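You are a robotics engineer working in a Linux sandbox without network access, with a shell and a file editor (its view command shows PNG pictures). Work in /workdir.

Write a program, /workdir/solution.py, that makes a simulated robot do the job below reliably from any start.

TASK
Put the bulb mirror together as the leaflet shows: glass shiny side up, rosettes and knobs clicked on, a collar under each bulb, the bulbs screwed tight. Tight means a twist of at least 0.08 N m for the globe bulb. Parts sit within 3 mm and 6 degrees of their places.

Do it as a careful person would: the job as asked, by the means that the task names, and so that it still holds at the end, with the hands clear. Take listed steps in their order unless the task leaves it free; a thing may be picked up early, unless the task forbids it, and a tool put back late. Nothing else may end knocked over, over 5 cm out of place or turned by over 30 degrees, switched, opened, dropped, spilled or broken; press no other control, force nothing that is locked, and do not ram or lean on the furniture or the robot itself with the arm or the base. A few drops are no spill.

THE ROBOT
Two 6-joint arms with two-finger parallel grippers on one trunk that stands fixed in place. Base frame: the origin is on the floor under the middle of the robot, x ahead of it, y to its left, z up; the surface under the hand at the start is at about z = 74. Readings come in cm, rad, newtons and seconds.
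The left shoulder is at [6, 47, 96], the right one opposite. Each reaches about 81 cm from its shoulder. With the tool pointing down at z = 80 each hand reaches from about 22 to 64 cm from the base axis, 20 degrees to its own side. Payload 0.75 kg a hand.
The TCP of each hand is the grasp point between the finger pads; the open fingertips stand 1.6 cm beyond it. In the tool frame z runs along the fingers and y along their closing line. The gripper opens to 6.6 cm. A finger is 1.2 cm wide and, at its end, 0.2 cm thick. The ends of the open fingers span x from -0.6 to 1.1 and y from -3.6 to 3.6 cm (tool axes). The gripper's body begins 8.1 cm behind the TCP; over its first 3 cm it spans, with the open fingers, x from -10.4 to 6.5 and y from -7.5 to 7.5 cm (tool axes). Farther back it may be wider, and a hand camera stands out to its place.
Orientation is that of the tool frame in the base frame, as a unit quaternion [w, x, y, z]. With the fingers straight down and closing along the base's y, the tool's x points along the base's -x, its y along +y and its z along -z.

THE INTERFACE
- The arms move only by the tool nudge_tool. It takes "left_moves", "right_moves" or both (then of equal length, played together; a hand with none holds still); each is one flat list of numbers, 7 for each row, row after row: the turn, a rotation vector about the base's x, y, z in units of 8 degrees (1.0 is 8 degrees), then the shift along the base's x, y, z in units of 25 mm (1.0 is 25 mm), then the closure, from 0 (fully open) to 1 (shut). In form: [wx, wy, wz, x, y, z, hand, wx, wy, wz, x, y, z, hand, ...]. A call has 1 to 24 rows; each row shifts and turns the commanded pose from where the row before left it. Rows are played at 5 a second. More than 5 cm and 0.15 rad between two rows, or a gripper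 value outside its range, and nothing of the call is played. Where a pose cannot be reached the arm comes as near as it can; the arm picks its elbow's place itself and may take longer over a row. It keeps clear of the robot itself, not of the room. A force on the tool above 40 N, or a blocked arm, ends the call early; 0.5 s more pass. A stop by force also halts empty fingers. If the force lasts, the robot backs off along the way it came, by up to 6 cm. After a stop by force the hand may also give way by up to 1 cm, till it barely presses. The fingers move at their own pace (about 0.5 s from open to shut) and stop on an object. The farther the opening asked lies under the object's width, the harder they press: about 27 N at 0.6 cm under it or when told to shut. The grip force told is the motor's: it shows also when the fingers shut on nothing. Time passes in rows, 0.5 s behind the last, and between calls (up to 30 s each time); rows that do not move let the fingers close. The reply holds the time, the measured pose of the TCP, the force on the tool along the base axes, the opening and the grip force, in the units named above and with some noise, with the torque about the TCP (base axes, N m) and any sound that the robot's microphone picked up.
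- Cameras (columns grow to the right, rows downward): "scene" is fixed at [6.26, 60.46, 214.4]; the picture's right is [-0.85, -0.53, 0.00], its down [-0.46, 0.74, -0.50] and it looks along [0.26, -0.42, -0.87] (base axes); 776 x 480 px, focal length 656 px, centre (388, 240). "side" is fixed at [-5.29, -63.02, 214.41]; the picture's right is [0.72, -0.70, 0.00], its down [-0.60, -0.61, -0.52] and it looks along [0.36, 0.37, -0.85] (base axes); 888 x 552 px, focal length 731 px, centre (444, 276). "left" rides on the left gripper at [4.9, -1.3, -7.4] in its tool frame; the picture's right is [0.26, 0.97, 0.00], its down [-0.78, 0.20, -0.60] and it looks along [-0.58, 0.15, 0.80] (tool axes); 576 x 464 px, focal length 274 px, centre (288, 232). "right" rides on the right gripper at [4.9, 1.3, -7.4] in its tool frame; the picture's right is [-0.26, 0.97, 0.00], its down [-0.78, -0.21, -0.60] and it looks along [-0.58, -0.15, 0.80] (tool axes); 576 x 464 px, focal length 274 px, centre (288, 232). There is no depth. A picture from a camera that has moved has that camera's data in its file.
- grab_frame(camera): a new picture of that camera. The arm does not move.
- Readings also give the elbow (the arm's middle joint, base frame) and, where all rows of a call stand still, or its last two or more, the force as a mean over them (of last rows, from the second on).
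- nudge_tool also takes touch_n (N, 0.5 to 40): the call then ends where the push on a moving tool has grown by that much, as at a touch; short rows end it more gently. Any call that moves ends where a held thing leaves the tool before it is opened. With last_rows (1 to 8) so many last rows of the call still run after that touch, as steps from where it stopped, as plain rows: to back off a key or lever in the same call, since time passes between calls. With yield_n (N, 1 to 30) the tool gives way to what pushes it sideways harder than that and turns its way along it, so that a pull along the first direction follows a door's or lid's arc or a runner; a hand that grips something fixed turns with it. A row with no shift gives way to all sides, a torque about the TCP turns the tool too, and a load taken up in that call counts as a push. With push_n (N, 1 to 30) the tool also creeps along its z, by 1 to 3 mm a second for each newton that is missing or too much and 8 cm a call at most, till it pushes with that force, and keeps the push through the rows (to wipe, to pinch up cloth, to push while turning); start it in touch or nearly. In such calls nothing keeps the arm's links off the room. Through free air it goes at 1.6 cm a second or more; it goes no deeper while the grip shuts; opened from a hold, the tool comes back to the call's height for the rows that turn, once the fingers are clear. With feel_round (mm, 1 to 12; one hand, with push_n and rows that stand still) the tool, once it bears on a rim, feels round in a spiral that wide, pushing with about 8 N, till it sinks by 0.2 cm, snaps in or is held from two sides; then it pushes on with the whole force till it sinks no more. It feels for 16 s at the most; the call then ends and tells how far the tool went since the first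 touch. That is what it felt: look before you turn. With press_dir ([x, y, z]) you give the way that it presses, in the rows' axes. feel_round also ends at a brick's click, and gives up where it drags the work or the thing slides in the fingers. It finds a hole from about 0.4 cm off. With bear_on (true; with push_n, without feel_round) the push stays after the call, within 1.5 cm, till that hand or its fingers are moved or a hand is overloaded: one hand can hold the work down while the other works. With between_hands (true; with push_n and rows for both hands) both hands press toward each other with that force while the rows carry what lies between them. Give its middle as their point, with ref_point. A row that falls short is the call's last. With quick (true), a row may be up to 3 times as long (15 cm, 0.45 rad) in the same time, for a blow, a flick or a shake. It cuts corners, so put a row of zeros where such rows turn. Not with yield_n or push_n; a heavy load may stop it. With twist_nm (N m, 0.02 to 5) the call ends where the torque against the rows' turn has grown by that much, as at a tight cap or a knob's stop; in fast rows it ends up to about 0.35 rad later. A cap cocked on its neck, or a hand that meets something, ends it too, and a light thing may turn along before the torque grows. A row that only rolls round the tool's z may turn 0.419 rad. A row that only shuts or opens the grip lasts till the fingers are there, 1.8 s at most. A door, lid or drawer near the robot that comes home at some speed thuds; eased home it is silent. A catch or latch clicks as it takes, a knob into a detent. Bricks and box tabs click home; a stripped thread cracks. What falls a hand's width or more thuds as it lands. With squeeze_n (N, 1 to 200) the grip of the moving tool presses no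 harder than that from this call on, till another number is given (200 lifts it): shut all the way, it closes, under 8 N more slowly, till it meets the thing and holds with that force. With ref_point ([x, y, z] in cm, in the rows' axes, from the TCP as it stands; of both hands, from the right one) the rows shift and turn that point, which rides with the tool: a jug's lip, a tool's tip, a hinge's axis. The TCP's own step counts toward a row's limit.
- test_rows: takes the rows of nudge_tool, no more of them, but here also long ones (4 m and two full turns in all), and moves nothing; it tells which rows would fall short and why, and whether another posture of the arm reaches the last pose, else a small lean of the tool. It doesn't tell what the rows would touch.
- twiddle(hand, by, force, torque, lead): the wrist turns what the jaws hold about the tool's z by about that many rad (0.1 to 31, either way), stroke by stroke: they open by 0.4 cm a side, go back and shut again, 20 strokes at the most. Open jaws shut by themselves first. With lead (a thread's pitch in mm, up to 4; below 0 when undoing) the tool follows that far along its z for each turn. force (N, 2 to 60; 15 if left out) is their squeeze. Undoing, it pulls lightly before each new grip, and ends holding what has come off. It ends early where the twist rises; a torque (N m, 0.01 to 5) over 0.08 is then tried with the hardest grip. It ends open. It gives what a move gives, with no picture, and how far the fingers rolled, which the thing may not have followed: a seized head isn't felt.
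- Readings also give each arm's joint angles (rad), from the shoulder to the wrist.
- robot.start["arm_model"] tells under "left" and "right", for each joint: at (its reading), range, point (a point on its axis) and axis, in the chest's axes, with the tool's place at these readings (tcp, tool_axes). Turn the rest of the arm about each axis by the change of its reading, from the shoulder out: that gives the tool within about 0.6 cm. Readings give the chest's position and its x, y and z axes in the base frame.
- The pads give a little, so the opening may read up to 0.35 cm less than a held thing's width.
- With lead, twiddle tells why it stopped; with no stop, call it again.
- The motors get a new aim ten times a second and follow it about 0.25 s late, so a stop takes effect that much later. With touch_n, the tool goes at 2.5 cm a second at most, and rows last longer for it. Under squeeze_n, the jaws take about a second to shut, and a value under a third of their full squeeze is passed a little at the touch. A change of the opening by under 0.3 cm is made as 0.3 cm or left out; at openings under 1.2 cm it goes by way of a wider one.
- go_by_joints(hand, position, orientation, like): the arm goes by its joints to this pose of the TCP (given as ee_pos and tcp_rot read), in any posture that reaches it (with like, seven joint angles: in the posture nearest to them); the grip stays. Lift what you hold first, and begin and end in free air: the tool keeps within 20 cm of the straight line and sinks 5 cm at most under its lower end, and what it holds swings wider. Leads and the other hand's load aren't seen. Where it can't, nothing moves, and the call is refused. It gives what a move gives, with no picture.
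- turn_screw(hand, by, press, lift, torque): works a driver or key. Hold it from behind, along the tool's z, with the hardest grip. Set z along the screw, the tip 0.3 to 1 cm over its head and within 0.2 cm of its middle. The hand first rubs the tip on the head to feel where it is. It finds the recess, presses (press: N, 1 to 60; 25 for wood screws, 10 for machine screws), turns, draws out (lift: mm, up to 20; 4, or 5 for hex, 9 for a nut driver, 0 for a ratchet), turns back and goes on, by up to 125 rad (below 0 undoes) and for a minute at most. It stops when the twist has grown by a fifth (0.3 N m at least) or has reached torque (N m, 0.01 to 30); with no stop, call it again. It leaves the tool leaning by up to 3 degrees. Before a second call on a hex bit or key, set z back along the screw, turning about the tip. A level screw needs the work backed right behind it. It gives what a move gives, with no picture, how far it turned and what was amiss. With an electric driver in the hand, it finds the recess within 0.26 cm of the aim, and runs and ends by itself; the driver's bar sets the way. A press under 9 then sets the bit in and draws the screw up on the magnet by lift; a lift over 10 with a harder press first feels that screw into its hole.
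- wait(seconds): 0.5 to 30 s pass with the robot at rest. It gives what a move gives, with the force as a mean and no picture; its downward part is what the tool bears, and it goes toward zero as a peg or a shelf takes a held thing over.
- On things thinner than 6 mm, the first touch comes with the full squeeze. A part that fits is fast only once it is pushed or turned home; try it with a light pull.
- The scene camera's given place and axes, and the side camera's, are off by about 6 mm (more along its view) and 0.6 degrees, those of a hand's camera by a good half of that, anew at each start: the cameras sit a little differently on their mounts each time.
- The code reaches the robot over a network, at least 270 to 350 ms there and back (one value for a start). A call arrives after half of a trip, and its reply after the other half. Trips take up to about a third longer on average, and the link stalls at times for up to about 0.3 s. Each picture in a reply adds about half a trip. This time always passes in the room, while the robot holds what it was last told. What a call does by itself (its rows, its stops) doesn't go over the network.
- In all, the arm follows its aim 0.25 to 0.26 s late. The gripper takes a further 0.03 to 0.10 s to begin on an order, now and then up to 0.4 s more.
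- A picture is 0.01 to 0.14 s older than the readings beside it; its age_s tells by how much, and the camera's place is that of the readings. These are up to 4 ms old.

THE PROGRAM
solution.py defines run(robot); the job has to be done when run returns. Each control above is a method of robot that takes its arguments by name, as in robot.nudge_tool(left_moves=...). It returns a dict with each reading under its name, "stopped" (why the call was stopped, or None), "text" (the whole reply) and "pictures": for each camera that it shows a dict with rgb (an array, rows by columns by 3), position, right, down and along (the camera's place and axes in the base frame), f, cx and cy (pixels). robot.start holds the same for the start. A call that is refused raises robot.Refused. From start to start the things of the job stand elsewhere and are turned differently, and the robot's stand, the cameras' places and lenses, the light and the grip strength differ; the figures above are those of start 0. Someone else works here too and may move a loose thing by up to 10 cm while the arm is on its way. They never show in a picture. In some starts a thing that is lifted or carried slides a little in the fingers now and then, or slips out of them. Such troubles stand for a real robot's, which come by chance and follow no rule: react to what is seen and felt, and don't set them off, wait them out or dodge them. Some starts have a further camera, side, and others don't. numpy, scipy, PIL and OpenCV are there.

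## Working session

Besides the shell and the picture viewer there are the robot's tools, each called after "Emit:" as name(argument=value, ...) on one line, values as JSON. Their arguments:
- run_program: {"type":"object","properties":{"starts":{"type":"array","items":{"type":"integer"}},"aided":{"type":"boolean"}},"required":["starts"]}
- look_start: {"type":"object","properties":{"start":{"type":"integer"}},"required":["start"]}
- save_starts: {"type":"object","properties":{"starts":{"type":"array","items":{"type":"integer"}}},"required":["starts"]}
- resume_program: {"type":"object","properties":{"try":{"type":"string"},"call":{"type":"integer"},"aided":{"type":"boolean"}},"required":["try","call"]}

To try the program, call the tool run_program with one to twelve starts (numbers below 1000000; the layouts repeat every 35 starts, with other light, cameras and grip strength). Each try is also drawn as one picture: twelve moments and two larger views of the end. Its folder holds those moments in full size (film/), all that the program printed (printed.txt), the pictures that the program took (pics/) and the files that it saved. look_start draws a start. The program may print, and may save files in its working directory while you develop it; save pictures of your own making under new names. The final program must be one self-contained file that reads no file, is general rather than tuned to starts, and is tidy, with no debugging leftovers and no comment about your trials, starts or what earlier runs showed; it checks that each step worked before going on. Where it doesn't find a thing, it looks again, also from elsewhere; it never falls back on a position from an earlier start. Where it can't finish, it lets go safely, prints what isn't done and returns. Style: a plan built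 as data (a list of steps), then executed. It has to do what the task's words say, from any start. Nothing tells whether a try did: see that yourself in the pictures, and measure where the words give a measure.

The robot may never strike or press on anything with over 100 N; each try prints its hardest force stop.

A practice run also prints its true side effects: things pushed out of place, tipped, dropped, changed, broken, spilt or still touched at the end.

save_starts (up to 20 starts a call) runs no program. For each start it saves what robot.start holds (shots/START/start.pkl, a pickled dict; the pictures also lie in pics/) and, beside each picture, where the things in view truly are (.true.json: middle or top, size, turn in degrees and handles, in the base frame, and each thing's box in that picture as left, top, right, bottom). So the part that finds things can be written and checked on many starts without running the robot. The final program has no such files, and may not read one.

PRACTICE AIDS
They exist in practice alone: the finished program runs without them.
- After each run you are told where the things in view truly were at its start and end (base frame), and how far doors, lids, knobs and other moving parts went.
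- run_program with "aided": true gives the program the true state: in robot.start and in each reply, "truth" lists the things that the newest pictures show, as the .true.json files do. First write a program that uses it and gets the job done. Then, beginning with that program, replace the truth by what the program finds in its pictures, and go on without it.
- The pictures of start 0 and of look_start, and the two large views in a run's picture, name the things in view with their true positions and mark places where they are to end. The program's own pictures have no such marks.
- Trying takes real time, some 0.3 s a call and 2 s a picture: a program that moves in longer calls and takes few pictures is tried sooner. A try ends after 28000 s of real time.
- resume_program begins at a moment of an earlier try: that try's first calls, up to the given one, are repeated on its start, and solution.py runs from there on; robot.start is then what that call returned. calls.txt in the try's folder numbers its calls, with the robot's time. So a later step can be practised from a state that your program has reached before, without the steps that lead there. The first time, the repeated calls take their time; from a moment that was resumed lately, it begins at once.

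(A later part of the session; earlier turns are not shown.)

```bash
cd /workdir/dev; cat src/a_base.py src/f_routes.py
```

```text
"""Assembles the bulb mirror: glass, rosettes, collars, bulbs and knobs, in the leaflet's order.

Lengths are in cm and angles in rad unless a name says otherwise. Both arms and all cameras are
calibrated against the mirror's frame, whose shape is known, and every later picture of the frame
refines that calibration.
"""
import copy
import itertools
from collections import Counter
from contextlib import suppress
from dataclasses import dataclass
from functools import cache, partial

import cv2
import numpy as np
from scipy.spatial.transform import Rotation

cv2.setNumThreads(1)
DEG = np.pi / 180
UP = np.array([0.0, 0.0, 1.0])


class Trouble(Exception):
    """A step did not work out; the message says how."""


# ---------------------------------------------------------------- geometry

def norm(v):
    return float(np.linalg.norm(v))


def unit(v):
    return np.asarray(v, float) / max(norm(v), 1e-9)


def rot(vector):
    return cv2.Rodrigues(np.asarray(vector, float))[0]


def rot_about(i, j, angles):
    """Rotations that turn axis i toward axis j, for one angle or an array of them."""
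    R = np.zeros(np.shape(angles) + (3, 3))
    R[..., i, i] = R[..., j, j] = np.cos(angles)
    R[..., j, i] = np.sin(angles)
    R[..., i, j], R[..., 3 - i - j, 3 - i - j] = -R[..., j, i], 1
    return R


rot_x, rot_y, rot_z = partial(rot_about, 1, 2), partial(rot_about, 2, 0), partial(rot_about, 0, 1)


def turn_of(matrix):
    return Rotation.from_matrix(matrix).as_rotvec()


def angle_between(a, b):
    return float(np.arccos(np.clip(unit(a) @ unit(b), -1, 1)))


def wrap(a):
    return (a + np.pi) % (2 * np.pi) - np.pi


def ramp(values, nought, one):
    return np.clip((values - nought) / (one - nought), 0, 1)


def heading(v):
    return float(np.arctan2(v[1], v[0]))


def level(azimuth):
    return np.array([np.cos(azimuth), np.sin(azimuth), 0.0])


def swing(start, end):
    """The smallest rotation that takes one direction to another."""
    cross = np.cross(start, end)
    return rot((unit(cross) if norm(cross) > 1e-9 else np.array([1.0, 0, 0])) * angle_between(start, end))


def tool_axes(azimuth, lean=0.0, roll=0.0):
    """Fingers pointing down, their tips swung out by lean toward azimuth, then rolled."""
    return rot_z(azimuth) @ rot_y(np.pi - lean) @ rot_z(roll)


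class Pose:
    """A place p and a rotation R, or arrays of them."""

    def __init__(self, p=(0, 0, 0), R=np.eye(3)):
        self.p, self.R = np.array(p, float), np.array(R, float)

    def __matmul__(self, other):
        return Pose(self.p + (self.R @ other.p[..., None])[..., 0], self.R @ other.R)

    def __call__(self, points):
        return np.asarray(points) @ self.R.swapaxes(-1, -2) + (self.p[..., None, :] if self.p.ndim > 1 else self.p)

    def __getitem__(self, index):
        return Pose(self.p[index], self.R[index])

    def inverse(self):
        return Pose(-self.R.T @ self.p, self.R.T)

    def shifted(self, shift):
        return Pose(self.p + shift, self.R)

    def moved(self, step):
        return Pose(self.p + step[:3], rot(step[3:]) @ self.R)

    def step_to(self, other):
        return np.concatenate([other.p - self.p, turn_of(other.R @ self.R.T)])


def pose_with(point, place, R):
    """The pose with this rotation that puts one of its own points at a place."""
    return Pose(place - R @ point, R)


def stacked(poses):
    return Pose([pose.p for pose in poses], [pose.R for pose in poses])


def ring(radius, z, centre=(0, 0), count=32):
    a = np.linspace(0, 2 * np.pi, count, endpoint=False)
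    return np.column_stack([centre[0] + radius * np.cos(a), centre[1] + radius * np.sin(a), np.full(count, z)])


def lathe(profile, centre=(0, 0), count=32):
    return np.vstack([ring(radius, z, centre, count) for radius, z in profile])


def box(xs, ys, zs):
    return np.array(list(itertools.product(xs, ys, zs)), float)


# ---------------------------------------------------------------- the kit's measures

TABLE_Z = 74.0
MAT_Z, MAT_HALF = 74.8, (15.4, 10.35)
PLATE_Z = 77.22
PLATE_HALF = (14.5, 18.0)
SOCKET_Z, SOCKET_R = 79.4, 1.22
SOCKETS = [(u, v) for u in (11.0, 2.5, -6.0) for v in (14.8, -14.8)]
SEAT_Z, WALL_Z = 78.4, 78.8
GLASS_U, GLASS_HALF, GLASS_THICK, GLASS_RACK_Z = 2.5, 9.5, 0.4, 76.6
CORNERS = [(1, 1), (1, -1), (-1, 1), (-1, -1)]
PIN_OFFSET = 10.1
PINS = [(GLASS_U + a * PIN_OFFSET, b * PIN_OFFSET) for a, b in CORNERS]
SHAFTS = [(-12.0, 4.5), (-12.0, -4.5)]

RACK_RAILS = [box((-7.6, 7.6), (y - 1, y + 1), (MAT_Z, GLASS_RACK_Z)) for y in (-4.75, 4.75)]
GLOBE_Z, GLOBE_R, THREAD_PITCH = 5.45, 2.25, .3
LYING_TILT = 71 * DEG
GLOBE_PROFILE = [(GLOBE_R * np.cos(a), GLOBE_Z + GLOBE_R * np.sin(a)) for a in np.linspace(-90, 90, 17) * DEG]
ROSETTE_PROFILE = [(1.5, 0), (1.5, .9), (1.4, 1.09), (1.15, 1.25), (.7, 1.38), (.1, 1.44)]
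KNOB_PROFILE = [(1.4, 0), (1.4, 1.76), (1.26, 1.9)]


class Kind:
    """A turned part: convex pieces given as (radius, height) profiles, and the shade in which it stands out.

    Its rim is an edge that shows inside its outline. The pads take it at grip_z over its base,
    with the fingertips no lower than tip_z.
    """

    def __init__(self, name, shade, pieces, middle, rim=None, grip_z=0.0, tip_z=0.0):
        self.name, self.shade, self.grip_z, self.tip_z = name, shade, grip_z, tip_z
        self.solids = [lathe(piece) for piece in pieces]
        self.radius, self.height = np.vstack(pieces).max(0)
        self.rim = ring(*rim, count=48) if rim else np.zeros((0, 3))
        self.middle = np.array([0, 0, middle])
        self.ball = self.radius if pieces[0] is GLOBE_PROFILE else (self.radius + np.hypot(self.radius, middle)) / 2


BULB = Kind("bulb", "white", [GLOBE_PROFILE, [(.69, 2.15), (1.69, 4.1)], [(.25, 0), (.68, .58), (.68, 2.15)]], GLOBE_Z)
GLOBE = Kind("globe", "white", [GLOBE_PROFILE], GLOBE_Z)
COLLAR = Kind("collar", "gold", [[(2.1, 0), (2.1, 2.2)]], 1.1, (2.1, 2.2), 1.35, .4)
ROSETTE = Kind("rosette", "gold", [ROSETTE_PROFILE], .65, (1.5, .9), .55, .15)
WHITE_KNOB = Kind("white knob", "white", [KNOB_PROFILE], .95, KNOB_PROFILE[-1], 1.1, .45)
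ORANGE_KNOB = Kind("orange knob", "orange", [KNOB_PROFILE], .95, KNOB_PROFILE[-1], 1.1, .45)
STAND = Kind("stand", "brown", [[(1.38, 0), (1.38, 1.8)]], .9, (1.38, 1.8))


@dataclass(frozen=True)
class Slot:
    """A place on the frame for a part, whose base first touches there at the height top and is home at home.

    The part may be let go as far as slack over its home; one that clicks has to be pushed there.
    """
    kind: Kind
    at: tuple
    top: float
    home: float
    slack: float = .2
    clicks: bool = True

    def pose(self, frame):
        return Pose(frame((*self.at, self.home)))


ROSETTE_SLOTS = [Slot(ROSETTE, at, 79.6, WALL_Z) for at in PINS]
COLLAR_SLOTS = [Slot(COLLAR, at, SOCKET_Z, PLATE_Z, .8, False) for at in SOCKETS]
BULB_SLOTS = [Slot(BULB, at, SOCKET_Z, 78.35, .4, False) for at in SOCKETS]
KNOB_SLOTS = [Slot(WHITE_KNOB, SHAFTS[0], 78.3, PLATE_Z), Slot(ORANGE_KNOB, SHAFTS[1], 78.3, PLATE_Z)]
ALL_SLOTS = ROSETTE_SLOTS + COLLAR_SLOTS + BULB_SLOTS + KNOB_SLOTS
TIGHT_Z = 77.45


@dataclass(eq=False)
class Part:
    """A part at a pose; match tells how well the pictures bear that out."""
    kind: Kind
    pose: Pose
    match: float = 1.0

    @property
    def centre(self):
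        return self.pose(self.kind.middle)

    @property
    def axis(self):
        return self.pose.R[:, 2]

    @property
    def solids(self):
        return [self.pose(solid) for solid in self.kind.solids]

    def seen_from(self, pose):
        """The same part in the frame in which its own frame has this pose."""
        return Part(self.kind, pose @ self.pose, self.match)


def part_at(kind, centre, axis=UP):
    return Part(kind, Pose(centre - unit(axis) * kind.middle[2], swing(UP, axis)))


# ---------------------------------------------------------------- grips and routes

SPINS = np.arange(-180, 180, 10) * DEG
DOWNWARD = tool_axes(*np.meshgrid(SPINS, np.arange(0, 41, 5) * DEG)).reshape(-1, 3, 3)
TIP = np.array([.35, 0, 1.6])
GLOBE_PAD = np.array([.22, 0, .15])
FINGER_SECTIONS = np.array([(1.6, -.14, .83, .2), (-2.5, -1.6, 1.7, 2.0), (-4, -2.2, 3.0, 3.0), (-7.3, -2.6, 3.2, 3.3)])[::-1]
HAND_BODY = np.vstack([box((-2.2, 2.2), np.linspace(-7.5, 7.5, 9), (-7.3, -10)),
                       box((4.3, 6.6), (-2.4, 0, 2.4), (-6.6, -8.7, -11)),
                       box(np.linspace(-11.5, -3, 5), (-2.3, 2.3), (-9.5, -14)),
                       box((-3.2, 3.2), (-3.2, 3.2), (-12, -15, -18, -21, -24))])
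HOP_COST, HARD_ROUTE = 3.0, 9.5


def finger_points(width):
    """Points over both fingers in the tool's frame."""
    points = []
    for z in (1.6, .8, 0, -1.2, -2.5, -4, -5.6, -7.3):
        back, front, thick = (np.interp(z, FINGER_SECTIONS[:, 0], column) for column in FINGER_SECTIONS.T[1:])
        points.append(box((back, (back + front) / 2, front), width / 2 + np.array([0, thick]), (z,)))
    points = np.vstack(points)
    return np.vstack([points, points * (1, -1, 1)])


def crowding(poses, ground, width):
    """How near the hand comes to things at each of these poses; infinite where it would press on them."""
    fingers = finger_points(width)
    gaps = ground.room(poses(fingers), np.where(fingers[:, 2:] > .5, 4, 1.5)).min(-1) / .75
    body = ground.room(poses(HAND_BODY)).min(-1) / 2
    return np.where((body > .3) & (gaps > -1.2), 6 * ramp(gaps, 1, -1.2) ** 2 * 2.2 ** 2 + 5 * ramp(body, 1, .3) ** 2, np.inf)


def efforts(arm, poses, ground, width):
    """What it costs an arm to work at each of these poses, coming from above."""
    costs = np.full(poses.p.shape[:-1], np.inf)
    possible = (poses.R[..., 2, 2] < .15) & (np.linalg.norm(poses.p - arm.shoulder, axis=-1) < arm.upper + arm.fore + arm.hand)
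    costs[possible] = np.maximum(arm.strain(poses[possible]), arm.strain(poses[possible].shifted(UP * 4.5)))
    possible = np.isfinite(costs)
    costs[possible] += crowding(poses[possible], ground, width)
    return costs


def spun(grips):
    """Each pose of the tool in a part's frame, at all spins about the part's axis."""
    return Pose(np.zeros((len(SPINS), 3)), rot_z(SPINS)) @ Pose(grips.p[..., None, :], grips.R[..., None, :, :])


@dataclass(eq=False)
class Grip:
    """The tool's pose in a part's frame, the width that it holds, the opening that it comes with,
    and what it costs for merely moving the part and for setting it into its slot."""
    pose: Pose
    width: float
    opening: float
    moving: float
    setting: float


def side_grip(kind, lean, spare):
    """A grip on a part's upright side, leaning about the closing line."""
    tip = kind.tip_z + .5 * abs(np.sin(lean))
    depth = max(0, kind.grip_z - tip) / np.cos(lean)
    pose = pose_with(TIP - (0, 0, depth), UP * max(tip, kind.grip_z), tool_axes(0, lean))
    cost = (lean / (45 * DEG)) ** 2
    return Grip(pose, 2 * kind.radius, 2 * kind.radius + spare, cost + 2.4 - 2 * spare, 2 * cost + 2.4 - 2 * spare)


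def globe_grip(lean, twist=0.0, tight=False):
    """A grip on a bulb's globe; twist tips the closing line. A tight one needs less room and less reach."""
    pose = pose_with(GLOBE_PAD + (.08, 0, .6) if tight else GLOBE_PAD, BULB.middle, rot_x(twist) @ tool_axes(0, lean))
    cost = (twist / (20 * DEG)) ** 2 + (lean / (120 * DEG)) ** 2 + 1.5 * tight
    unseen, flat = ramp(lean, 32 * DEG, 8 * DEG), ramp(abs(lean), 52 * DEG, 76 * DEG)
    return Grip(pose, 2 * GLOBE_R, 2 * GLOBE_R + (.7 if tight else 1.2), cost, 2 * cost + 5 * unseen + 5 * flat)


def thread_grip(lean):
    """A grip on the thread of a lying bulb, good only for moving it."""
    return Grip(pose_with(TIP - (0, 0, .3), UP * 1.45, tool_axes(0, lean)), 1.24, 2.6, 3.5, np.inf)


@cache
def skew_grips():
    """Fingertip grips on the globe of a lying bulb whose neck is in the way, good only for moving it."""
    return [Grip(pose_with((.35, -.5 * np.sin(twist), 1.05), BULB.middle, rot_x(twist) @ tool_axes(0, lean * DEG)),
                 2 * GLOBE_R, OPENING, 2.5 + (twist / (40 * DEG)) ** 2, np.inf)
            for twist in np.arange(-75, 76, 10) * DEG for lean in range(-120, 121, 8)]


@cache
def grips_of(kind):
    if kind is not BULB:
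        return [side_grip(kind, lean * DEG, spare) for spare in (1.2, .7) for lean in range(-35, 51, 5)]
    return [globe_grip(lean * DEG, twist * DEG, tight) for tight in (False, True)
            for lean in range(-120, 121, 8) for twist in (0, 10, -10, 20, -20)] \
        + [thread_grip(side * lean * DEG) for side in (1, -1) for lean in range(72, 125, 6)]


@dataclass(eq=False)
class Site:
    """Where a part lies or may be put, and the slot, if it is one."""
    pose: Pose
    slot: Slot = None


@dataclass
class Hop:
    arm: Arm
    part: Part
    grip: Grip
    spin: float
    site: Site
    goal: Slot
    cost: float


def stopovers(table, ground, kind):
    """Free places where a part can be left for the other hand, or for another grip."""
    frame = table.eyes.frame
    if kind is not BULB:
        spots = frame([(-11.8, v, PLATE_Z) for v in np.arange(-15, 15.1, 2.5)])
        rims = ground.around(spots[:, None] + np.vstack([ring(r, 0) for r in (0, 1, kind.radius)]))[..., 3]
        return [Site(Pose(spot)) for spot, rim in zip(spots, rims) if rim.max() < PLATE_Z + .1]
    sites = [Site(slot.pose(frame), slot) for slot in BULB_SLOTS if slot not in table.placed]
    uneven = (abs(ground.heights - MAT_Z) > .1) | (abs(frame.inverse()(GRID)[..., 1] + 31) > 12)
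    room = cv2.distanceTransform((~uneven).astype(np.uint8), cv2.DIST_L2, 5) * CELL
    middle = GRID[np.unravel_index(room.argmax(), room.shape)]
    for azimuth in np.arange(0, 360, 30) * DEG:
        axis = level(azimuth) * np.sin(LYING_TILT) + UP * np.cos(LYING_TILT)
        sites.append(Site(part_at(BULB, middle + level(azimuth) * 1.2 + UP * (MAT_Z + GLOBE_R), axis).pose))
    return sites


def plan_hop(table, arms, parts, slot, grips):
    """The first hop of the easiest route that brings one of these parts to a slot, or None if there is no route."""
    kind, ground = slot.kind, table.ground()
    moving, setting = [grip.moving for grip in grips], [grip.setting for grip in grips]
    groups = [(opening, spun(stacked([grip.pose for grip in group])))
              for opening, group in itertools.groupby(grips, key=lambda grip: grip.opening)]

    def costs_at(site, ground):
        return [np.vstack([efforts(arm, site.pose @ poses, ground, opening) for opening, poses in groups]) for arm in arms]

    goal = Site(slot.pose(table.eyes.frame), slot)
    sites = [goal] + [site for site in stopovers(table, ground, kind) if site.slot is not slot]
    taking = np.array([costs_at(site, ground) for site in sites]).min(-1)
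    leaving = taking + np.array([moving if site.slot is None else setting for site in sites])[:, None]
    between = (taking[:, None] + leaving[None]).min((2, 3)) + HOP_COST
    to_go = np.where(np.arange(len(sites)) == 0, 0, np.inf)
    for _ in range(2):
        to_go = np.minimum(to_go, (between + to_go).min(1))
    hops = []
    for part in parts:
        picking = np.array(costs_at(Site(part.pose), table.ground(without=part)))
        totals = picking.min(-1) + leaving + to_go[:, None, None]
        totals[[site is not goal and norm(site.pose.p - part.pose.p) < 1 and site.pose.R[:, 2] @ part.axis > .92
                for site in sites]] = np.inf
        site, arm, grip = np.unravel_index(totals.argmin(), totals.shape)
        hops.append(Hop(arms[arm], part, grips[grip], SPINS[picking[arm, grip].argmin()], sites[site], slot, totals.min()))
    return min((hop for hop in hops if np.isfinite(hop.cost)), key=lambda hop: hop.cost, default=None)


def plan_strokes(table, arms, slot):
    """The arm, the grip and the range of spins with which a bulb is best screwed in."""
    bulb = Part(BULB, slot.pose(table.eyes.frame))
    ground, best = table.ground(without=bulb), (np.inf, None)
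    grips = [globe_grip(lean * DEG) for lean in range(15, 71, 5)]
    poses = spun(stacked([grip.pose for grip in grips]))
    for arm in arms:
        costs = np.maximum(*(efforts(arm, bulb.pose.shifted(UP * down) @ poses, ground, grips[0].opening)
                             for down in (0, TIGHT_Z - slot.home)))
        for steps in range(3, 11):
            worst = np.max([np.roll(costs, -k, 1) for k in range(steps + 1)], axis=0) + 30 / steps
            grip, first = np.unravel_index(worst.argmin(), worst.shape)
            if worst.min() < best[0]:
                best = (worst.min(), (arm, grips[grip], SPINS[first] + np.arange(steps + 1) * (SPINS[1] - SPINS[0])))
    return best[1]


def plan_way(arm, goal, ground, load=()):
    """Joint angles along the lowest way to a posture that keeps the hand, and points that it carries, clear."""
    points = np.vstack([finger_points(arm.width), HAND_BODY, *load])

    def rising(q, height):
        pose = arm.true_pose(q)
        ends = [pose.shifted(UP * min(height, 3)), pose.shifted(UP * height - pose.R[:, 2] * max(height - 3, 0) / 2)]
        first = arm.line(pose, ends[0], q)
        second = first and arm.line(*ends, first[-1])
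        return second and [q] + first + second

    heights = (0, 3, 6, 9, 13, 18)
    rises = [{height: rising(q, height) for height in heights} for q in (arm.joints, goal)]
    best = (-np.inf, None)
    for up, down in sorted(itertools.product(heights, heights), key=lambda pair: sum(pair) + max(pair) / 4):
        if rises[0][up] and rises[1][down]:
            path = rises[0][up][:-1] + blend(rises[0][up][-1], rises[1][down][-1]) + rises[1][down][-2::-1]
            poses = stacked([arm.true_pose(q) for q in path])
            room = ground.room(poses(points)).min(1)
            wanted = np.min([room[end] + .35 * np.linalg.norm(poses.p - poses.p[end], axis=1) - .55 for end in (0, -1)], axis=0)
            spare = (room - np.minimum(wanted, 2.2)).min()
            if spare >= 0:
                return path
            best = max(best, (spare, path), key=lambda entry: entry[0])
    if best[0] < -1.2:
        raise Trouble(f"the {arm.name} arm finds no clear way")
    return best[1]


def plan_look(arm, ground, target, distance, azimuth, lean=0.0, roll=0.0):
    """A posture from which the hand's camera sees a point, turned about as asked."""
    azimuths, leans = np.meshgrid(azimuth + np.arange(-40, 41, 10) * DEG, lean + np.arange(-20, 51, 5) * DEG)
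    R = tool_axes(azimuths, leans, roll)
    sight = np.array([4.9, -1.3 * arm.side, -7.4]) + distance * unit((-.42, .13 * arm.side, .9))
    poses = Pose(target - R @ sight, R)
    costs = efforts(arm, poses, ground, OPENING) + ((azimuths - azimuth) / .4) ** 2 + ((leans - lean) / .3) ** 2
    costs[ground.room(poses(finger_points(OPENING))).min(-1) < 2] = np.inf
    return arm.solve(poses[np.unravel_index(costs.argmin(), costs.shape)]) if np.isfinite(costs.min()) else None
```

```bash
cd /workdir/dev; cat src/h_parts.py
```

```text
# ---------------------------------------------------------------- picking and placing

LEAST_TURNS, MOST_TURNS = 2.9, 4.4
SEEKING = [[np.zeros(3)] + [level((turn + radius) * 2 * np.pi / count) * radius for turn in range(count)]
           for radius, count in ((0, 1), (.15, 4), (.22, 5), (.3, 7))]


class Fitter(Hands):
    """Takes the loose parts to their slots."""

    hop = None

    def fit(self, slot):
        """Brings a part to its slot, by way of other places where one hand cannot do it."""
        table = self.table
        for _ in range(8):
            self.check_frame()
            parts = self.sure_parts(slot.kind)
            place = slot.pose(self.eyes.frame).p
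            in_the_way = [part for part in parts if norm((part.centre - place)[:2]) < 2 * slot.kind.radius]
            for part in in_the_way:
                if norm((part.pose.p - place)[:2]) < .35 and part.pose.p[2] < slot.home + .35 and part.axis[2] > .99:
                    table.loose.remove(part)
                    table.placed[slot] = slot.home
                    return
            hop = plan_hop(table, self.arms, in_the_way or parts, slot, grips_of(slot.kind))
            if slot.kind is BULB and (hop is None or hop.cost > HARD_ROUTE):
                hop = plan_hop(table, self.arms, in_the_way or parts, slot, grips_of(BULB) + skew_grips())
            self.hop = hop
            if hop is None:
                raise Trouble(f"no {slot.kind.name} is within reach")
            if self.pick(hop):
                self.put(hop, [hop.site])
            if slot in table.placed:
                return
        raise Trouble(f"the {slot.kind.name} does not get to its place")

    def free_hands(self):
        """Puts aside what a hand still holds and draws both hands up; tells whether a part was put aside."""
        put_aside = False
        for arm in self.arms:
            if arm.load and arm.width > self.hop.grip.width - 1:
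                put_aside = self.put_aside(self.hop)
            arm.load = None
            if arm.pose.p[2] < 88:
                self.let_go(arm, min(OPENING, arm.width + 1.2))
            arm.grip(OPENING, 200)
        return put_aside

    def put_aside(self, hop):
        """Sets the held part down at a free place, or else lowers it onto whatever is under it."""
        arm, table = hop.arm, self.table
        sites = [site for site in stopovers(table, table.ground(), hop.part.kind) if site.slot not in (hop.goal, hop.site.slot or hop.goal)]
        sites += [Site(hop.part.pose)] * bool(hop.part.kind is not BULB or hop.part.axis[2] < .9)
        with suppress(Trouble):
            arm.move(arm.pose.shifted(UP * 2.5), speed=4, loaded=True)
        for drop in (0, .5, 1):
            with suppress(Trouble):
                if arm.load and arm.width > hop.grip.width - 1:
                    self.put(hop, [Site(site.pose.shifted(UP * drop), site.slot) for site in sites if not (drop and site.slot)])
                    return not drop
        if arm.load and arm.width > hop.grip.width - 1:
            points = arm.pose(np.vstack([finger_points(arm.width), *arm.load.solids]))
            arm.move(arm.pose.shifted(-UP * (points[:, 2] - table.ground().around(points)[:, 0]).min()), speed=4, loaded=True)
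        return False

    def way_in(self, arm, pose, opening, ground):
        """The direction from which the hand comes to a pose: partly along its fingers, where there is room."""
        slanted = unit(UP - pose.R[:, 2])
        costs = efforts(arm, stacked([pose.shifted(slanted * out) for out in (0, 1, 2, 3.5, 5, 7)]), ground, opening)
        return slanted if costs[1:].max() <= costs[0] + 1 else UP

    def pick(self, hop):
        """Takes up a part. If it lies otherwise than was thought, notes that instead and returns False."""
        arm, part, grip, table = hop.arm, hop.part, hop.grip, self.table
        hold = Pose(R=rot_z(hop.spin)) @ grip.pose
        way = self.way_in(arm, part.pose @ hold, grip.opening, table.ground(without=part))
        arm.closure = 1 - grip.opening / OPENING
        self.go(arm, arm.solve((part.pose @ hold).shifted(way * 6.5)))
        view = self.look(arm)
        table.loose.remove(part)
        seen = self.find_again(view, part)
        pose = Pose(seen.pose.p, swing(part.axis, seen.axis) @ part.pose.R) @ hold
        elsewhere = norm(seen.centre - part.centre) > .7 or angle_between(seen.axis, part.axis) > 12 * DEG
        if elsewhere or not arm.chain([arm.pose, pose.shifted(way * 1.5), pose], arm.joints):
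            table.loose.append(Part(seen.kind, seen.pose, float(not elsewhere)))
            return False
        arm.move(pose.shifted(way * 1.5), speed=10)
        arm.move(pose, speed=4)
        arm.aim(TIP, pose(TIP), within=.14, tries=2)
        arm.grip(0, 15 if part.kind is BULB else 20)
        if hop.goal.clicks:
            arm.grip(0, 200)
        if not grip.width - .8 < arm.width < (grip.width + grip.opening) / 2:
            raise Trouble(f"the fingers did not close on the {part.kind.name}")
        if part.kind is BULB and abs(part.pose.p[2] - MAT_Z) < .4 and part.axis[2] > .9:
            table.loose.append(Part(STAND, Pose((*seen.pose.p[:2], MAT_Z))))
        arm.load = between_fingers(seen.seen_from(arm.pose.inverse()), grip)
        arm.creep(arm.load.pose.p, arm.pose(arm.load.pose.p) + UP * 3.0, loaded=True)
        self.eyes.doubt_frame(.2 * (seen.pose.p[2] > PLATE_Z - .5))
        self.check_load(arm, grip)
        return True

    def find_again(self, view, part):
        """A part as a picture from close by shows it."""
        upright = part.axis[2] > .999
        tilt = .015 if upright or part.kind is BULB else .1
        spread = np.diag(np.array([.3, .3, .1 if upright else .25, tilt, tilt, tilt]) ** 2)
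        seen = fit_part([view], part, spread=spread, wobble=.02, reaches=(.6, .4, .3, .2, .12, .08), by_shade=part.kind is not BULB)
        if seen.match < .45:
            raise Trouble(f"the {part.kind.name} is no longer where it was")
        return part_at(part.kind, seen.centre) if upright else seen

    def check_load(self, arm, grip):
        """Sees how the part really sits in the fingers, and tells whether the picture bears that out."""
        if arm.width < grip.width - 1:
            raise Trouble(f"the {arm.load.kind.name} has slipped out")
        view = copy.copy(self.look(arm))
        view.hidden = np.zeros_like(view.hidden)
        seen = fit_load(view, arm.load, grip)
        if seen.match > .35:
            arm.load = seen
        return seen.match > .35

    def put(self, hop, sites):
        """Sets the held part down at the easiest of these sites, and into its slot if it has one."""
        arm, grip, table, kind = hop.arm, hop.grip, self.table, hop.part.kind
        for offsets in SEEKING:
            site, over = self.carry(arm, grip, sites)
            slot, seen = site.slot, self.check_load(arm, grip)
            arm.move(over(.9), speed=6)
            if slot is None:
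                arm.move(over(-.15), speed=3, loaded=True)
                break
            if not (self.check_load(arm, grip) or seen):
                raise Trouble(f"the {kind.name} cannot be made out in the fingers")
            arm.move(over(.6), speed=3)
            if self.set_in(arm, slot, offsets) and self.sits_in(arm, slot, grip):
                break
            arm.relax()
            arm.creep(arm.load.pose.p, arm.pose(arm.load.pose.p) * (1, 1, 0) + UP * (slot.top + 2.6), loaded=True)
            self.check_load(arm, grip)
            self.check_frame()
        else:
            raise Trouble(f"the {kind.name} does not go into its place")
        part = arm.load.seen_from(arm.pose)
        if slot is hop.goal:
            table.placed[slot] = slot.home + .25 * slot.clicks
        elif slot:
            table.loose.append(Part(kind, slot.pose(self.eyes.frame)))
        else:
            table.loose.append(table.at_rest(Part(kind, part.pose, float(part.axis[2] > .99))))
        self.let_go(arm, grip.opening)
        if slot is hop.goal and slot.clicks and "snap" in arm.heard:
            table.make_fast(slot)
        view = self.look(arm)
        if slot is hop.goal and slot not in table.fast:
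            self.confirm(slot, [view])

    def carry(self, arm, grip, sites):
        """Takes the held part over the easiest of these sites; gives that, and the tool's pose for a height over it."""
        poses = stacked([site.pose @ spun(arm.load.pose.inverse()) for site in sites])
        if not sites or not np.isfinite(costs := efforts(arm, poses, self.table.ground(), grip.opening)).any():
            raise Trouble(f"the {arm.load.kind.name} cannot be set down as it is held")
        best = np.unravel_index(costs.argmin(), costs.shape)
        site, R, slot = sites[best[0]], poses[best].R, sites[best[0]].slot

        def over(height):
            goal = slot.pose(self.eyes.frame).shifted(UP * (slot.top - slot.home)) if slot else site.pose
            return pose_with(arm.load.pose.p, goal.p + UP * height, swing(R @ arm.load.axis, goal.R[:, 2]) @ R)

        self.go(arm, arm.solve(over(2.6)))
        return site, over

    def sits_in(self, arm, slot, grip):
        """Whether the held part may be let go: it has clicked, or the picture does not show it askew or beside its place."""
        if slot.kind is COLLAR or slot.clicks and "snap" in arm.heard:
            return True
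        arm.relax()
        if not self.check_load(arm, grip):
            return True
        part = arm.load.seen_from(arm.pose)
        return norm((part.pose.p - slot.pose(self.eyes.frame).p)[:2]) < .45 and angle_between(part.axis, UP) < 12 * DEG

    def confirm(self, slot, views):
        """Makes sure that the pictures show a slot's part at its place; if not, it counts as missing again."""
        if self.offset_in(slot, views) > (1.0 if slot.kind is BULB else .5):
            del self.table.placed[slot]
            raise Trouble(f"the {slot.kind.name} is not at its place")

    def press_home(self, slot):
        """Presses with the shut fingers on a part that sits on its pin, till it clicks."""
        self.check_frame()
        part = Part(slot.kind, slot.pose(self.eyes.frame))
        poses = pose_with(TIP, part.pose(UP * (slot.kind.height + 1)), DOWNWARD)
        arm, best = self.easiest(poses, 0, 8 * (1 + DOWNWARD[:, 2, 2]))
        arm.closure = 1
        self.go(arm, arm.solve(poses[best].shifted(UP * 2.5)))
        self.look(arm)
        top = slot.pose(self.eyes.frame)(UP * slot.kind.height)
        arm.move(pose_with(TIP, top + UP * 1.0, poses[best].R), speed=5)
        arm.aim(TIP, top + UP * .6)
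        arm.heard = ""
        arm.creep(TIP, top - UP * .2, loaded=True)
        for _ in range(8):
            if "snap" not in arm.heard:
                arm.lean_on(TIP, -UP * 4)
        if "snap" in arm.heard:
            self.table.make_fast(slot)
        self.eyes.doubt_frame(.1)
        self.let_go(arm, 0)
        arm.grip(OPENING)
        if slot not in self.table.fast:
            self.confirm(slot, [self.look(arm)])
            raise Trouble(f"the {slot.kind.name} does not click")

    def easiest(self, poses, width, extra=0):
        """The arm that works best at one of these poses, and which pose that is."""
        costs = np.array([efforts(arm, poses, self.table.ground(), width) + extra for arm in self.arms])
        which, best = np.unravel_index(costs.argmin(), costs.shape)
        return self.arms[which], best

    def set_in(self, arm, slot, offsets):
        """Lowers the part onto its pin or into its hole, trying at these offsets from it; tells whether it went home."""
        point, place = arm.load.pose.p, slot.pose(self.eyes.frame).shifted(UP * (slot.top - slot.home)).p
        arm.heard = ""

        def below(z):
            return arm.pose(point)[2] < z

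        def near(target, distance):
            return norm((arm.pose(point) - target)[:2]) < distance

        def clicked():
            return slot.clicks and "snap" in arm.heard

        def entered():
            return clicked() or below(slot.top - .38)

        self.eyes.doubt_frame(.15)
        for offset in offsets:
            arm.hover(point, place + offset, .5)
            arm.dip(point, slot.top - .4)
            if slot.kind is BULB:
                arm.creep(point, place + offset - UP * .9, speed=2, loaded=True)
            for _ in range(0 if slot.kind is BULB else 3):
                if not entered() and near(place + offset, .24):
                    arm.lean_on(point, -UP * 3)
            if entered():
                break
            arm.dip(point, slot.top + .6)
        if not (clicked() or entered() and near(place, .55)):
            return False
        if not clicked() and not below(slot.home + .3):
            arm.creep(point, arm.pose(point) * (1, 1, 0) + UP * (slot.home - .35), loaded=True)
        for _ in range(4 if slot.clicks else not below(slot.home + .2)):
            if not clicked() and not below(slot.home - .3):
                arm.lean_on(point, -UP * 4)
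        return clicked() or below(slot.home + slot.slack) and not below(slot.home - .7)

    def let_go(self, arm, opening):
        """Opens the fingers and draws the hand up; where it catches on something, it tries again with them wide open."""
        arm.relax()
        part, arm.load = arm.load and arm.load.seen_from(arm.pose), None
        start = arm.pose
        for way in (self.way_in(arm, start, opening, self.table.ground(without=part)), UP, -start.R[:, 2]):
            arm.grip(opening, 200)
            arm.move(start.shifted(way * 5), speed=8, loaded=True)
            if norm(arm.pose.p - start.p - way * 5) < 2:
                return
            self.eyes.doubt_frame(.7)
            arm.move(start, speed=4, loaded=True)
            opening = OPENING
        raise Trouble(f"the {arm.name} hand does not come clear")

    def tighten(self, slot):
        """Turns a bulb clockwise, stroke by stroke, till the twist has risen and the fingers slip on it."""
        table = self.table
        self.check_frame()
        strokes = plan_strokes(table, self.arms, slot)
        if strokes is None:
            raise Trouble("no hand can turn the bulb")
        arm, grip, spins = strokes
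        stroke, twists = (spins[-1] - spins[0]) / (2 * np.pi), []

        def at(spin):
            return Pose(self.eyes.frame((*slot.at, table.placed[slot])), rot_z(spin)) @ grip.pose

        arm.closure = 1 - grip.opening / OPENING
        self.go(arm, arm.solve(at(spins[-1]).shifted(UP * 5.5)))
        self.confirm(slot, [self.look(arm)])
        arm.move(at(spins[-1]), speed=7)
        while True:
            arm.aim(GLOBE_PAD, at(spins[-1])(GLOBE_PAD), within=.17, tries=1)
            arm.grip(0, 10)
            table.placed[slot] = max(TIGHT_Z + .01, table.placed[slot] - THREAD_PITCH * stroke)
            arm.move(*map(at, spins[-2::-1]), speed=25, loaded=True)
            twists.append(arm.twist)
            turns = len(twists) * stroke
            if turns > MOST_TURNS or turns > LEAST_TURNS and min(twists[-2:]) > np.median(twists[:-2]) + .11:
                break
            arm.grip(grip.opening, 200)
            arm.move(*map(at, spins[1:]), speed=25)
        self.eyes.doubt_frame(.2)
        self.let_go(arm, grip.opening)
        if self.offset_in(slot, [self.look(arm)]) > .45:
            table.placed[slot] = (slot.home + TIGHT_Z) / 2
            raise Trouble("the bulb has not gone all the way down")
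        table.make_fast(slot)

    def offset_in(self, slot, views):
        """How far the pictures show a slot's part from where it should be; infinite if they do not show it."""
        part = Part(slot.kind, Pose(self.eyes.frame((*slot.at, self.table.placed[slot]))))
        bulbs = [other for other in self.table.mounted() if other.kind is BULB and norm(other.centre - part.centre) > .1]
        views = [view.without([solid for other in bulbs for solid in other.solids
                               if norm(other.centre - view.pose.p) < norm(part.centre - view.pose.p)]) for view in views]
        seen = fit_part(views, Part(GLOBE, part.pose) if slot.kind is BULB else part, shift=.4, tilt=.02, wobble=.05)
        return norm(seen.centre - part.centre) if seen.match > .35 else np.inf

    def inspect(self):
        """Looks at the parts that lie loose in their slots; those that are not there count as missing again."""
        views = [view for view in self.look_round(FRAME_LOOKS) if view.registered]
        if len(views) < 2:
            raise Trouble("the frame is not where it was")
        for slot in set(self.table.placed) - self.table.fast:
            with suppress(Trouble):
                self.confirm(slot, views)


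def between_fingers(part, grip):
    """A part in the tool's frame, as the closed fingers centre and align it."""
    axis = part.axis if part.kind is BULB and grip.width > 2 else part.axis * (1, 0, 1)
    return part_at(part.kind, part.centre * (1, 0, 1), axis)


def fit_load(view, load, grip):
    """How a picture of the hand's own camera shows a part in its fingers."""
    def fitted(guess, lean, twist):
        spread = np.kron(np.eye(2), view.tool.R) * np.array([.25, .04, .25, twist, lean, twist])
        seen = fit_part([view], guess.seen_from(view.tool), spread=spread @ spread.T, wobble=.01,
                        reaches=(.45, .3, .2, .12, .08, .06), by_shade=False)
        return seen.seen_from(view.tool.inverse())

    def best_of(guesses, lean, twist):
        fits = []
        for guess in guesses:
            fits.append(fitted(guess, lean, twist))
            if fits[0].match > .7:
                break
        return max(fits, key=lambda fit: fit.match - .3 * angle_between(fit.axis, load.axis) - .1 * norm(fit.centre - load.centre))

    if load.kind is not BULB or grip.width < 2:
        return best_of([part_at(load.kind, load.centre + UP * slide, rot_y(turn) @ load.axis)
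                        for slide in (0, .5, -.5) for turn in (0, .4, -.4)], .08, .01)
    seen = best_of([part_at(BULB, load.centre + slide, load.axis) for slide in ((0, 0, 0), (0, 0, .6), (-.6, 0, 0), (.6, 0, 0))], .001, .001)
    for reach in (60 * DEG, 3 * DEG):
        turns = np.linspace(-reach, reach, 61)[:, None], np.linspace(-1, 1, 21) * min(reach, 20 * DEG)
        lean, twist = np.arctan2(seen.axis[0], seen.axis[2]) + turns[0], np.arcsin(seen.axis[1]) + turns[1]
        axes = (rot_y(lean) @ rot_x(-twist))[..., 2].reshape(-1, 3)
        change = np.arccos(np.clip(axes @ load.axis, -1, 1))
        evidence = neck_evidence(view, view.tool(seen.centre), axes @ view.tool.R.T)
        scores = evidence + 1.8 / (1 + (change / (7 * DEG)) ** 2) - .5 * change
        seen = fitted(part_at(BULB, seen.centre, axes[scores.argmax()]), .001, .001)
        seen.match *= evidence[scores.argmax()] > -.2
    return seen
```

```bash
cd /workdir/dev; cat src/g_hands.py src/j_plan.py src/d_eyes.py
```

```text
# ---------------------------------------------------------------- moving about and looking

PARK = np.array([25, 55, 105])
CALIBRATION_LOOKS = [(-10, 2, 102, 0, 0, 0), (-10, 4, 92, 0, -10, 0), (-10, 10, 92, -50, 10, 0),
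                     (-6, 16, 90, -70, 20, 0), (8, 12, 90, -30, 10, -90), (-12, -2, 88, -30, 15, 80)]
LEFT_LOOKS = [(-9, 32, 24, -10, 0, 0), (-9, 30, 22, -70, 0, 0), (5, 32, 32, 0, 0, 0), (5, 30, 28, -60, 0, 0),
              (-10, 38, 26, 40, 0, 0)]
RIGHT_LOOKS = [(-8, -33, 26, 0, 0, 0), (-8, -31, 24, 60, 0, 0), (6, -44, 28, -35, 0, 0), (6, -33, 28, 45, 0, 0),
               (20, -36, 28, -10, 5, 0), (20, -33, 28, 30, 10, 0), (16, -36, 26, 15, 30, 130), (10, -42, 27, 0, 20, -120)]
FRAME_LOOKS = [(-5, 6, 28, -20, 0, 0), (4, 8, 26, -70, 5, 0), (-5, -6, 28, 20, 0, 0), (4, -8, 26, 70, 5, 0)]
RIM_LOOKS = [(-17, 20, 26, -60, 0, 0), (-5, 50, 30, 20, 0, 0), (20, 32, 30, -10, 10, 0),
             (-17, -20, 26, 60, 0, 0), (-8, -52, 30, -30, 0, 0), (26, -40, 28, 0, 20, 0)]


class Hands:
    """Both arms, with what they know of the table."""

    def __init__(self, robot):
        self.robot = robot
        self.arms = self.left, self.right = Arm(robot, "left"), Arm(robot, "right")
        self.eyes = Eyes(robot, {arm.name: arm for arm in self.arms})
        self.table = Table(self.eyes)
        self.calibrated = False

    def travel(self, arm, q, speed=26.0):
        if q is None:
            raise Trouble(f"the {arm.name} arm cannot get there")
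        if arm.astray and arm.pose.p[2] > 84:
            arm.jump(arm.joints)
        load = arm.load.solids if arm.load else []
        arm.follow(plan_way(arm, q, self.table.ground(), load)[1:], speed)

    def park(self, arm):
        place = PARK * (1, arm.side, 1)
        if norm(arm.pose.p - place) > 5:
            self.travel(arm, arm.solve(Pose(place, tool_axes(0))))

    def go(self, arm, q):
        """Takes one arm through free air to a posture, with the other one out of the way."""
        self.park(self.left if arm is self.right else self.right)
        self.travel(arm, q)

    def look(self, arm):
        return self.eyes.look(arm, lambda view: self.table.landmarks(view, [arm.load.seen_from(view.tool)] if arm.load else []))

    def look_round(self, looks):
        """Pictures of places (u, v) of the frame's axes, each from a distance, an azimuth, a lean and a roll."""
        views = []
        for u, v, distance, *angles in looks:
            arm = self.left if v > 0 else self.right
            q = plan_look(arm, self.table.ground(), self.eyes.frame((u, v, 75.5)), distance, *np.array(angles) * DEG)
            if q is not None:
                arm.closure = arm.closure if arm.load else 0
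                self.go(arm, q)
                views.append(self.look(arm))
        return views

    def calibrate_cameras(self):
        for arm in self.arms:
            for azimuth in (0, 25, -20):
                arm.jump(arm.solve(Pose((48, 56 * arm.side, 108), tool_axes(azimuth * DEG * arm.side, 55 * DEG))))
                views = []
                for width in (3.4, OPENING):
                    arm.grip(width)
                    views.append((self.eyes.grab(arm.name), arm.width))
                if self.eyes.calibrate_mount(arm, views):
                    break

    def calibrate_arms(self):
        """Finds the frame, then learns each arm's errors from pictures of it."""
        for place in find_frame(self.eyes.grab("scene")):
            self.eyes.guess_frame(place)
            self.table.assume_floor()
            if self.look_from(self.left, *CALIBRATION_LOOKS[0]).registered:
                break
        for arm in self.arms:
            views = [self.look_from(arm, *look) for look in CALIBRATION_LOOKS[arm is self.left:]]
            if sum(view.registered for view in views) < 3:
                raise Trouble(f"the {arm.name} hand does not see the frame")
        self.calibrated = True

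    def check_frame(self):
        """Looks at the frame, unless it has been seen since it was last touched."""
        arm = min(self.arms, key=lambda arm: arm.pose.p[2])
        for look in FRAME_LOOKS:
            if self.eyes.in_doubt and look[1] * arm.side > 0:
                self.look_round([look])
        if self.eyes.in_doubt:
            self.follow_frame()

    def follow_frame(self):
        """Finds the frame again, in case it has been moved."""
        self.eyes.doubt_frame(.7)
        if any(view.registered for view in self.look_round(FRAME_LOOKS[::2])):
            return
        for arm in self.arms:
            self.park(arm)
        for place in [*find_frame(self.eyes.grab("scene")), self.eyes.state[:3].copy()]:
            self.eyes.guess_frame(place)
            if sum(view.registered for view in self.look_round(FRAME_LOOKS)) > 1:
                return
        raise Trouble("the frame cannot be found")

    def look_from(self, arm, u, v, z, azimuth, lean, roll):
        """A picture with the tool at a place over the frame, or as near to it as the arm comes with ease."""
        place = self.eyes.frame((u, v * arm.side, z))
        R = tool_axes(azimuth * DEG * arm.side, lean * DEG, -roll * DEG * arm.side)
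        inward = unit((arm.shoulder - place) * (1, 1, 0))
        postures = (arm.solve(Pose(place + inward * back, R)) for back in range(40))
        self.go(arm, next((q for q in postures if q is not None and q[2] > .6), None))
        return self.look(arm)

    def map_table(self):
        """Finds the glass and the loose parts, and maps what stays put."""
        left, right = self.look_round(LEFT_LOOKS), self.look_round(RIGHT_LOOKS)
        frame, table = self.eyes.frame, self.table
        self.spot_glass(left)
        found = self.spot(left, (ROSETTE, WHITE_KNOB, ORANGE_KNOB), 1) + self.spot(right, (COLLAR, BULB, STAND), -1)
        covers = [solid for part in found for solid in part.solids] + table.solids()
        table.floor = map_floor(left + right, frame, covers + [frame(solid) for solid in FRAME_SOLIDS])
        table.loose = [table.at_rest(part) for part in found]

    def spot_glass(self, views):
        middle = self.eyes.frame.p[:2]
        guesses = find_glass(views, middle + (-22, 10), middle + (34, 58), GLASS_RACK_Z + GLASS_THICK)
        pose, share = fit_glass(views, guesses, (.4, .4, .15, .003, .003, .03))
        self.table.loose_glass = pose if share > .5 else None
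        if share > .5 and self.table.rack is None:
            self.table.rack = Pose(pose.p * (1, 1, 0), pose.R)

    def spot(self, views, kinds, side):
        """The loose parts of these kinds in pictures of one side of the table (1 or -1), or of all of it (0)."""
        frame, mounted = self.eyes.frame, self.table.mounted()
        covers = [solid for part in mounted for solid in part.solids]
        views = [view.without(covers + [frame(solid) for solid in SOCKET_SOLIDS + sum(SEAT_SOLIDS, [])], 1) for view in views]
        low, high = frame.p[:2] + (-26, 17 if side > 0 else -62), frame.p[:2] + (35, -17 if side < 0 else 58)
        parts = [part for kind in kinds for part in find_parts(views, kind, frame, low, high)]
        loose = distinct(mounted + [part for part in parts if part.match > .5 and part.kind is not STAND])
        return [part for part in parts if part in loose or part.kind is STAND]

    def look_closer(self, part):
        """Replaces a part of which the pictures left a doubt by what two near ones show, if they show it."""
        table, (u, v, _) = self.table, self.eyes.frame.inverse()(part.centre)
        bearing = heading(part.centre - (self.left if v > 0 else self.right).shoulder) / DEG
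        views = self.look_round([(u, v, 20, bearing + turn, 0, 0) for turn in (-35, 35)])
        table.loose.remove(part)
        seen = settle_on(views, part.kind, part.centre, self.eyes.frame)
        if seen.match > .55:
            table.loose.append(table.at_rest(Part(seen.kind, seen.pose)))

    def search(self, kind):
        """Looks again for the parts of a kind, ever more widely, till all that are still needed are found."""
        table, views = self.table, []
        side = -1 if kind in (COLLAR, BULB) else 1
        near, far = (LEFT_LOOKS, RIGHT_LOOKS)[::side]
        for looks, region in ((near, side), (FRAME_LOOKS, 0), (RIM_LOOKS + far, 0)):
            views += self.look_round(looks)
            others = [part for part in table.loose if part.kind is not kind]
            found = distinct(self.spot(views, [kind], region) + [part for part in others if part.kind is not STAND])
            table.loose = others + [table.at_rest(part) for part in found if part.kind is kind]
            if len(self.sure_parts(kind)) >= len(table.missing(kind)):
                break

    def sure_parts(self, kind):
        """The loose parts of a kind, after a closer look at the doubtful ones."""
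        for part in [part for part in self.table.loose if part.kind is kind and part.match < .78]:
            self.look_closer(part)
        return distinct([part for part in self.table.loose if part.kind is kind])


# ---------------------------------------------------------------- the plan

TRIES = 8


@dataclass(eq=False)
class Step:
    """Something to do, perhaps for a slot. done(table) tells whether it still holds; without, once is enough."""
    name: str
    action: object
    done: object = None
    slot: Slot = None
    finished: bool = False

    def is_done(self, job):
        return self.done(job.table) if self.done else self.finished

    def carry_out(self, job):
        self.action(job, *[self.slot] * bool(self.slot))
        self.finished = True


def steps_for(slot):
    """A part is set in its place, and then made fast unless it is a collar."""
    name = f"the {slot.kind.name} at {slot.at}"
    steps = [Step(f"set {name}", Assembler.fit, lambda table: slot in table.placed, slot)]
    if slot.clicks:
        steps.append(Step(f"click on {name}", Assembler.press_home, lambda table: slot in table.fast, slot))
    if slot.kind is BULB:
        steps.append(Step(f"screw tight {name}", Assembler.tighten, lambda table: slot in table.fast, slot))
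    return steps


def build_plan():
    """The leaflet's steps in order; far places come first, so that the hands never reach over a bulb."""
    return [Step("calibrate the cameras", Assembler.calibrate_cameras),
            Step("find the frame", Assembler.calibrate_arms),
            Step("map the table", Assembler.map_table),
            Step("lay the glass", Assembler.lay_glass, Table.has_glass_on_frame),
            Step("seat the glass", Assembler.seat_glass, lambda table: table.glass_seated),
            *(step for slot in ROSETTE_SLOTS + COLLAR_SLOTS for step in steps_for(slot)),
            Step("check the collars", Assembler.inspect),
            *(step for slot in BULB_SLOTS + KNOB_SLOTS for step in steps_for(slot))]


def execute(job, plan):
    """Always does the first step that is not done, sorting things out after a trouble, till one fails too often."""
    failures, troubled = Counter(), False
    while step := next((step for step in plan if not step.is_done(job)), None):
        if max(failures.values(), default=0) >= TRIES:
            break
        try:
            if troubled:
                job.recover(step.slot)
            step.carry_out(job)
            troubled = False
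        except (Trouble, job.robot.Refused) as trouble:
            print(f"{step.name}: {trouble}")
            failures[step] += 1
            troubled = True


def run(robot):
    job, plan = Assembler(robot), build_plan()
    execute(job, plan)
    with suppress(Trouble, robot.Refused):
        job.stand_clear()
    left = [step.name for step in plan if not step.is_done(job)]
    print("Not done: " + "; ".join(left) if left else "The mirror is put together.")

# ---------------------------------------------------------------- calibration

FRAME_SPREAD = np.array([2.0, 2.0, 2 * DEG])
ARM_SPREAD = np.array([*np.array([1, 1, 1, 3, 2, 3]) * DEG, *np.array([.06, .12, .4]) * DEG,
                       .3, .3, .3, *[.4 * DEG] * 3, .35, .35, .5, *[.4 * DEG] * 3])
PICTURE_SPREAD = np.diag(np.array([.025, .025, .025, .001, .001, .001]) ** 2)


class Eyes:
    """Takes pictures and keeps a Kalman estimate of the frame's place and of both arms' errors."""

    def __init__(self, robot, arms):
        self.robot, self.arms = robot, arms
        self.state = np.zeros(45)
        self.spread = np.diag(np.concatenate([FRAME_SPREAD, ARM_SPREAD, ARM_SPREAD]) ** 2)
        self.in_doubt = True
        self.slots = {"left": slice(3, 24), "right": slice(24, 45)}
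        self.mounts = {name: arm.reading.inverse() @ View(robot.start["pictures"][name]).told
                       for name, arm in arms.items()}

    @property
    def frame(self):
        return self.frame_at(self.state)

    @staticmethod
    def frame_at(state):
        return Pose((state[0], state[1], 0), rot_z(state[2]))

    def mount(self, name, state=None):
        return self.mounts[name].moved((self.state if state is None else state)[self.slots[name]][15:])

    def guess_frame(self, place):
        """Forgets where the frame was, and takes it to be at about this x, y and turn."""
        self.state[:3], self.spread[:3], self.spread[:, :3] = place, 0, 0
        self.spread[:3, :3] = np.diag(FRAME_SPREAD ** 2)

    def doubt_frame(self, shift):
        self.spread[:3, :3] += np.diag([shift, shift, shift / 15]) ** 2
        self.in_doubt |= bool(shift)

    def rates(self, predict, indices):
        pose = predict(self.state)
        rates = np.zeros((6, len(self.state)))
        for i in indices:
            state = self.state.copy()
            state[i] += 1e-4
            rates[:, i] = pose.step_to(predict(state)) / 1e-4
        return rates

    def update(self, predict, indices, seen, noise):
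        """Takes in that predict(state) was seen at a pose, with this covariance."""
        before = self.state
        for _ in range(2):
            rates = self.rates(predict, indices)
            gain = self.spread @ rates.T @ np.linalg.inv(rates @ self.spread @ rates.T + noise)
            self.state = before + gain @ (predict(self.state).step_to(seen) + rates @ (self.state - before))
        self.spread = self.spread - gain @ rates @ self.spread
        self.spread = (self.spread + self.spread.T) / 2
        for name, arm in self.arms.items():
            arm.errors = self.state[self.slots[name]]

    def measured(self, fit, start, spread):
        """The pose and covariance that the edges alone give, with the prior taken out again."""
        information = fit.information + np.linalg.inv(spread) * 1e-3
        noise = np.linalg.inv(information)
        return start.moved(fit.step + noise @ np.linalg.solve(spread, fit.step) * .999), noise

    def calibrate_mount(self, arm, views):
        """Finds how the camera sits on the hand from the fingers' edges; views are (view, opening) pairs."""
        indices = range(self.slots[arm.name].start + 15, self.slots[arm.name].stop)
        start, spread = self.mount(arm.name), self.spread[np.ix_(indices, indices)]
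        edges = joined([camera_edges(view, view.colour.max(2), start, partial(finger_outline, view, width)) for view, width in views])
        fits = [fit_pose(edges, spread, (14, 10, 6, 4, 3, 2, 2), np.array([x, y, 0, 0, 0, 0]), 15)
                for x in (0, -.45, .45) for y in (0, -.45, .45)]
        fit = max(fits, key=lambda f: f.share)
        if fit.share > .6:
            seen, noise = self.measured(fit, start, spread)
            self.update(lambda state: self.mount(arm.name, state), indices, seen,
                        noise + np.diag([.03, .02, .04, .002, .002, .002]) ** 2)
        return fit.share > .6

    def grab(self, camera):
        return View(self.robot.grab_frame(camera=camera)["pictures"][camera])

    def look(self, arm, landmarks=None):
        """A picture of a hand's camera, posed in the true world, and corrected by the marks that landmarks(view) gives."""
        view = self.grab(arm.name)
        name, slot, q = arm.name, self.slots[arm.name], arm.joints.copy()
        drift = arm.forward(q).inverse() @ view.told @ self.mounts[name].inverse()

        def predict(state):
            return self.frame_at(state).inverse() @ arm.true_pose(q, state[slot]) @ drift @ self.mount(name, state)

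        def place(camera):
            view.pose = self.frame @ camera
            view.tool = view.pose @ self.mount(name).inverse()

        place(predict(self.state))
        view.hide([view.tool(solid) for solid in finger_solids(arm.width)])
        camera = landmarks and self.register(landmarks(view), predict, [0, 1, 2, *range(slot.start, slot.stop)])
        if camera:
            place(camera)
        view.registered = bool(camera)
        return view

    def register(self, marks, predict, indices):
        """Fits a picture to the frame's marks and learns from it; gives the camera's pose in the frame's axes, or None."""
        start, rates = predict(self.state), self.rates(predict, indices)
        spread = rates @ self.spread @ rates.T + PICTURE_SPREAD
        edges = joined([partial(some.edges, start) for some in marks])
        slopes = edges(np.zeros(6), 2)[0]
        if len(slopes) < 40:
            return None
        doubt = np.sqrt(np.einsum("ij,jk,ik->i", slopes, spread, slopes)).mean()
        step, pitch = slide_marks(marks, start, spread)
        fits = [fit_pose(edges, spread, (2 * pitch, pitch + 2, 4, 3, 2, 2), step)]
        if doubt > 6 and (step := catch_frame(marks[0].view, start, spread, np.clip(4 * doubt, 15, 70))) is not None:
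            fits.append(fit_pose(edges, spread, (6, 4, 3, 2, 2), step))
        fit = max(fits, key=lambda fit: fit.share * fit.count)
        if fit.share < .6 or fit.count < 28 + 3 * doubt:
            return None
        seen, noise = self.measured(fit, start, spread)
        self.update(predict, indices, seen, noise + PICTURE_SPREAD)
        self.in_doubt = False
        return start.moved(fit.step)
```

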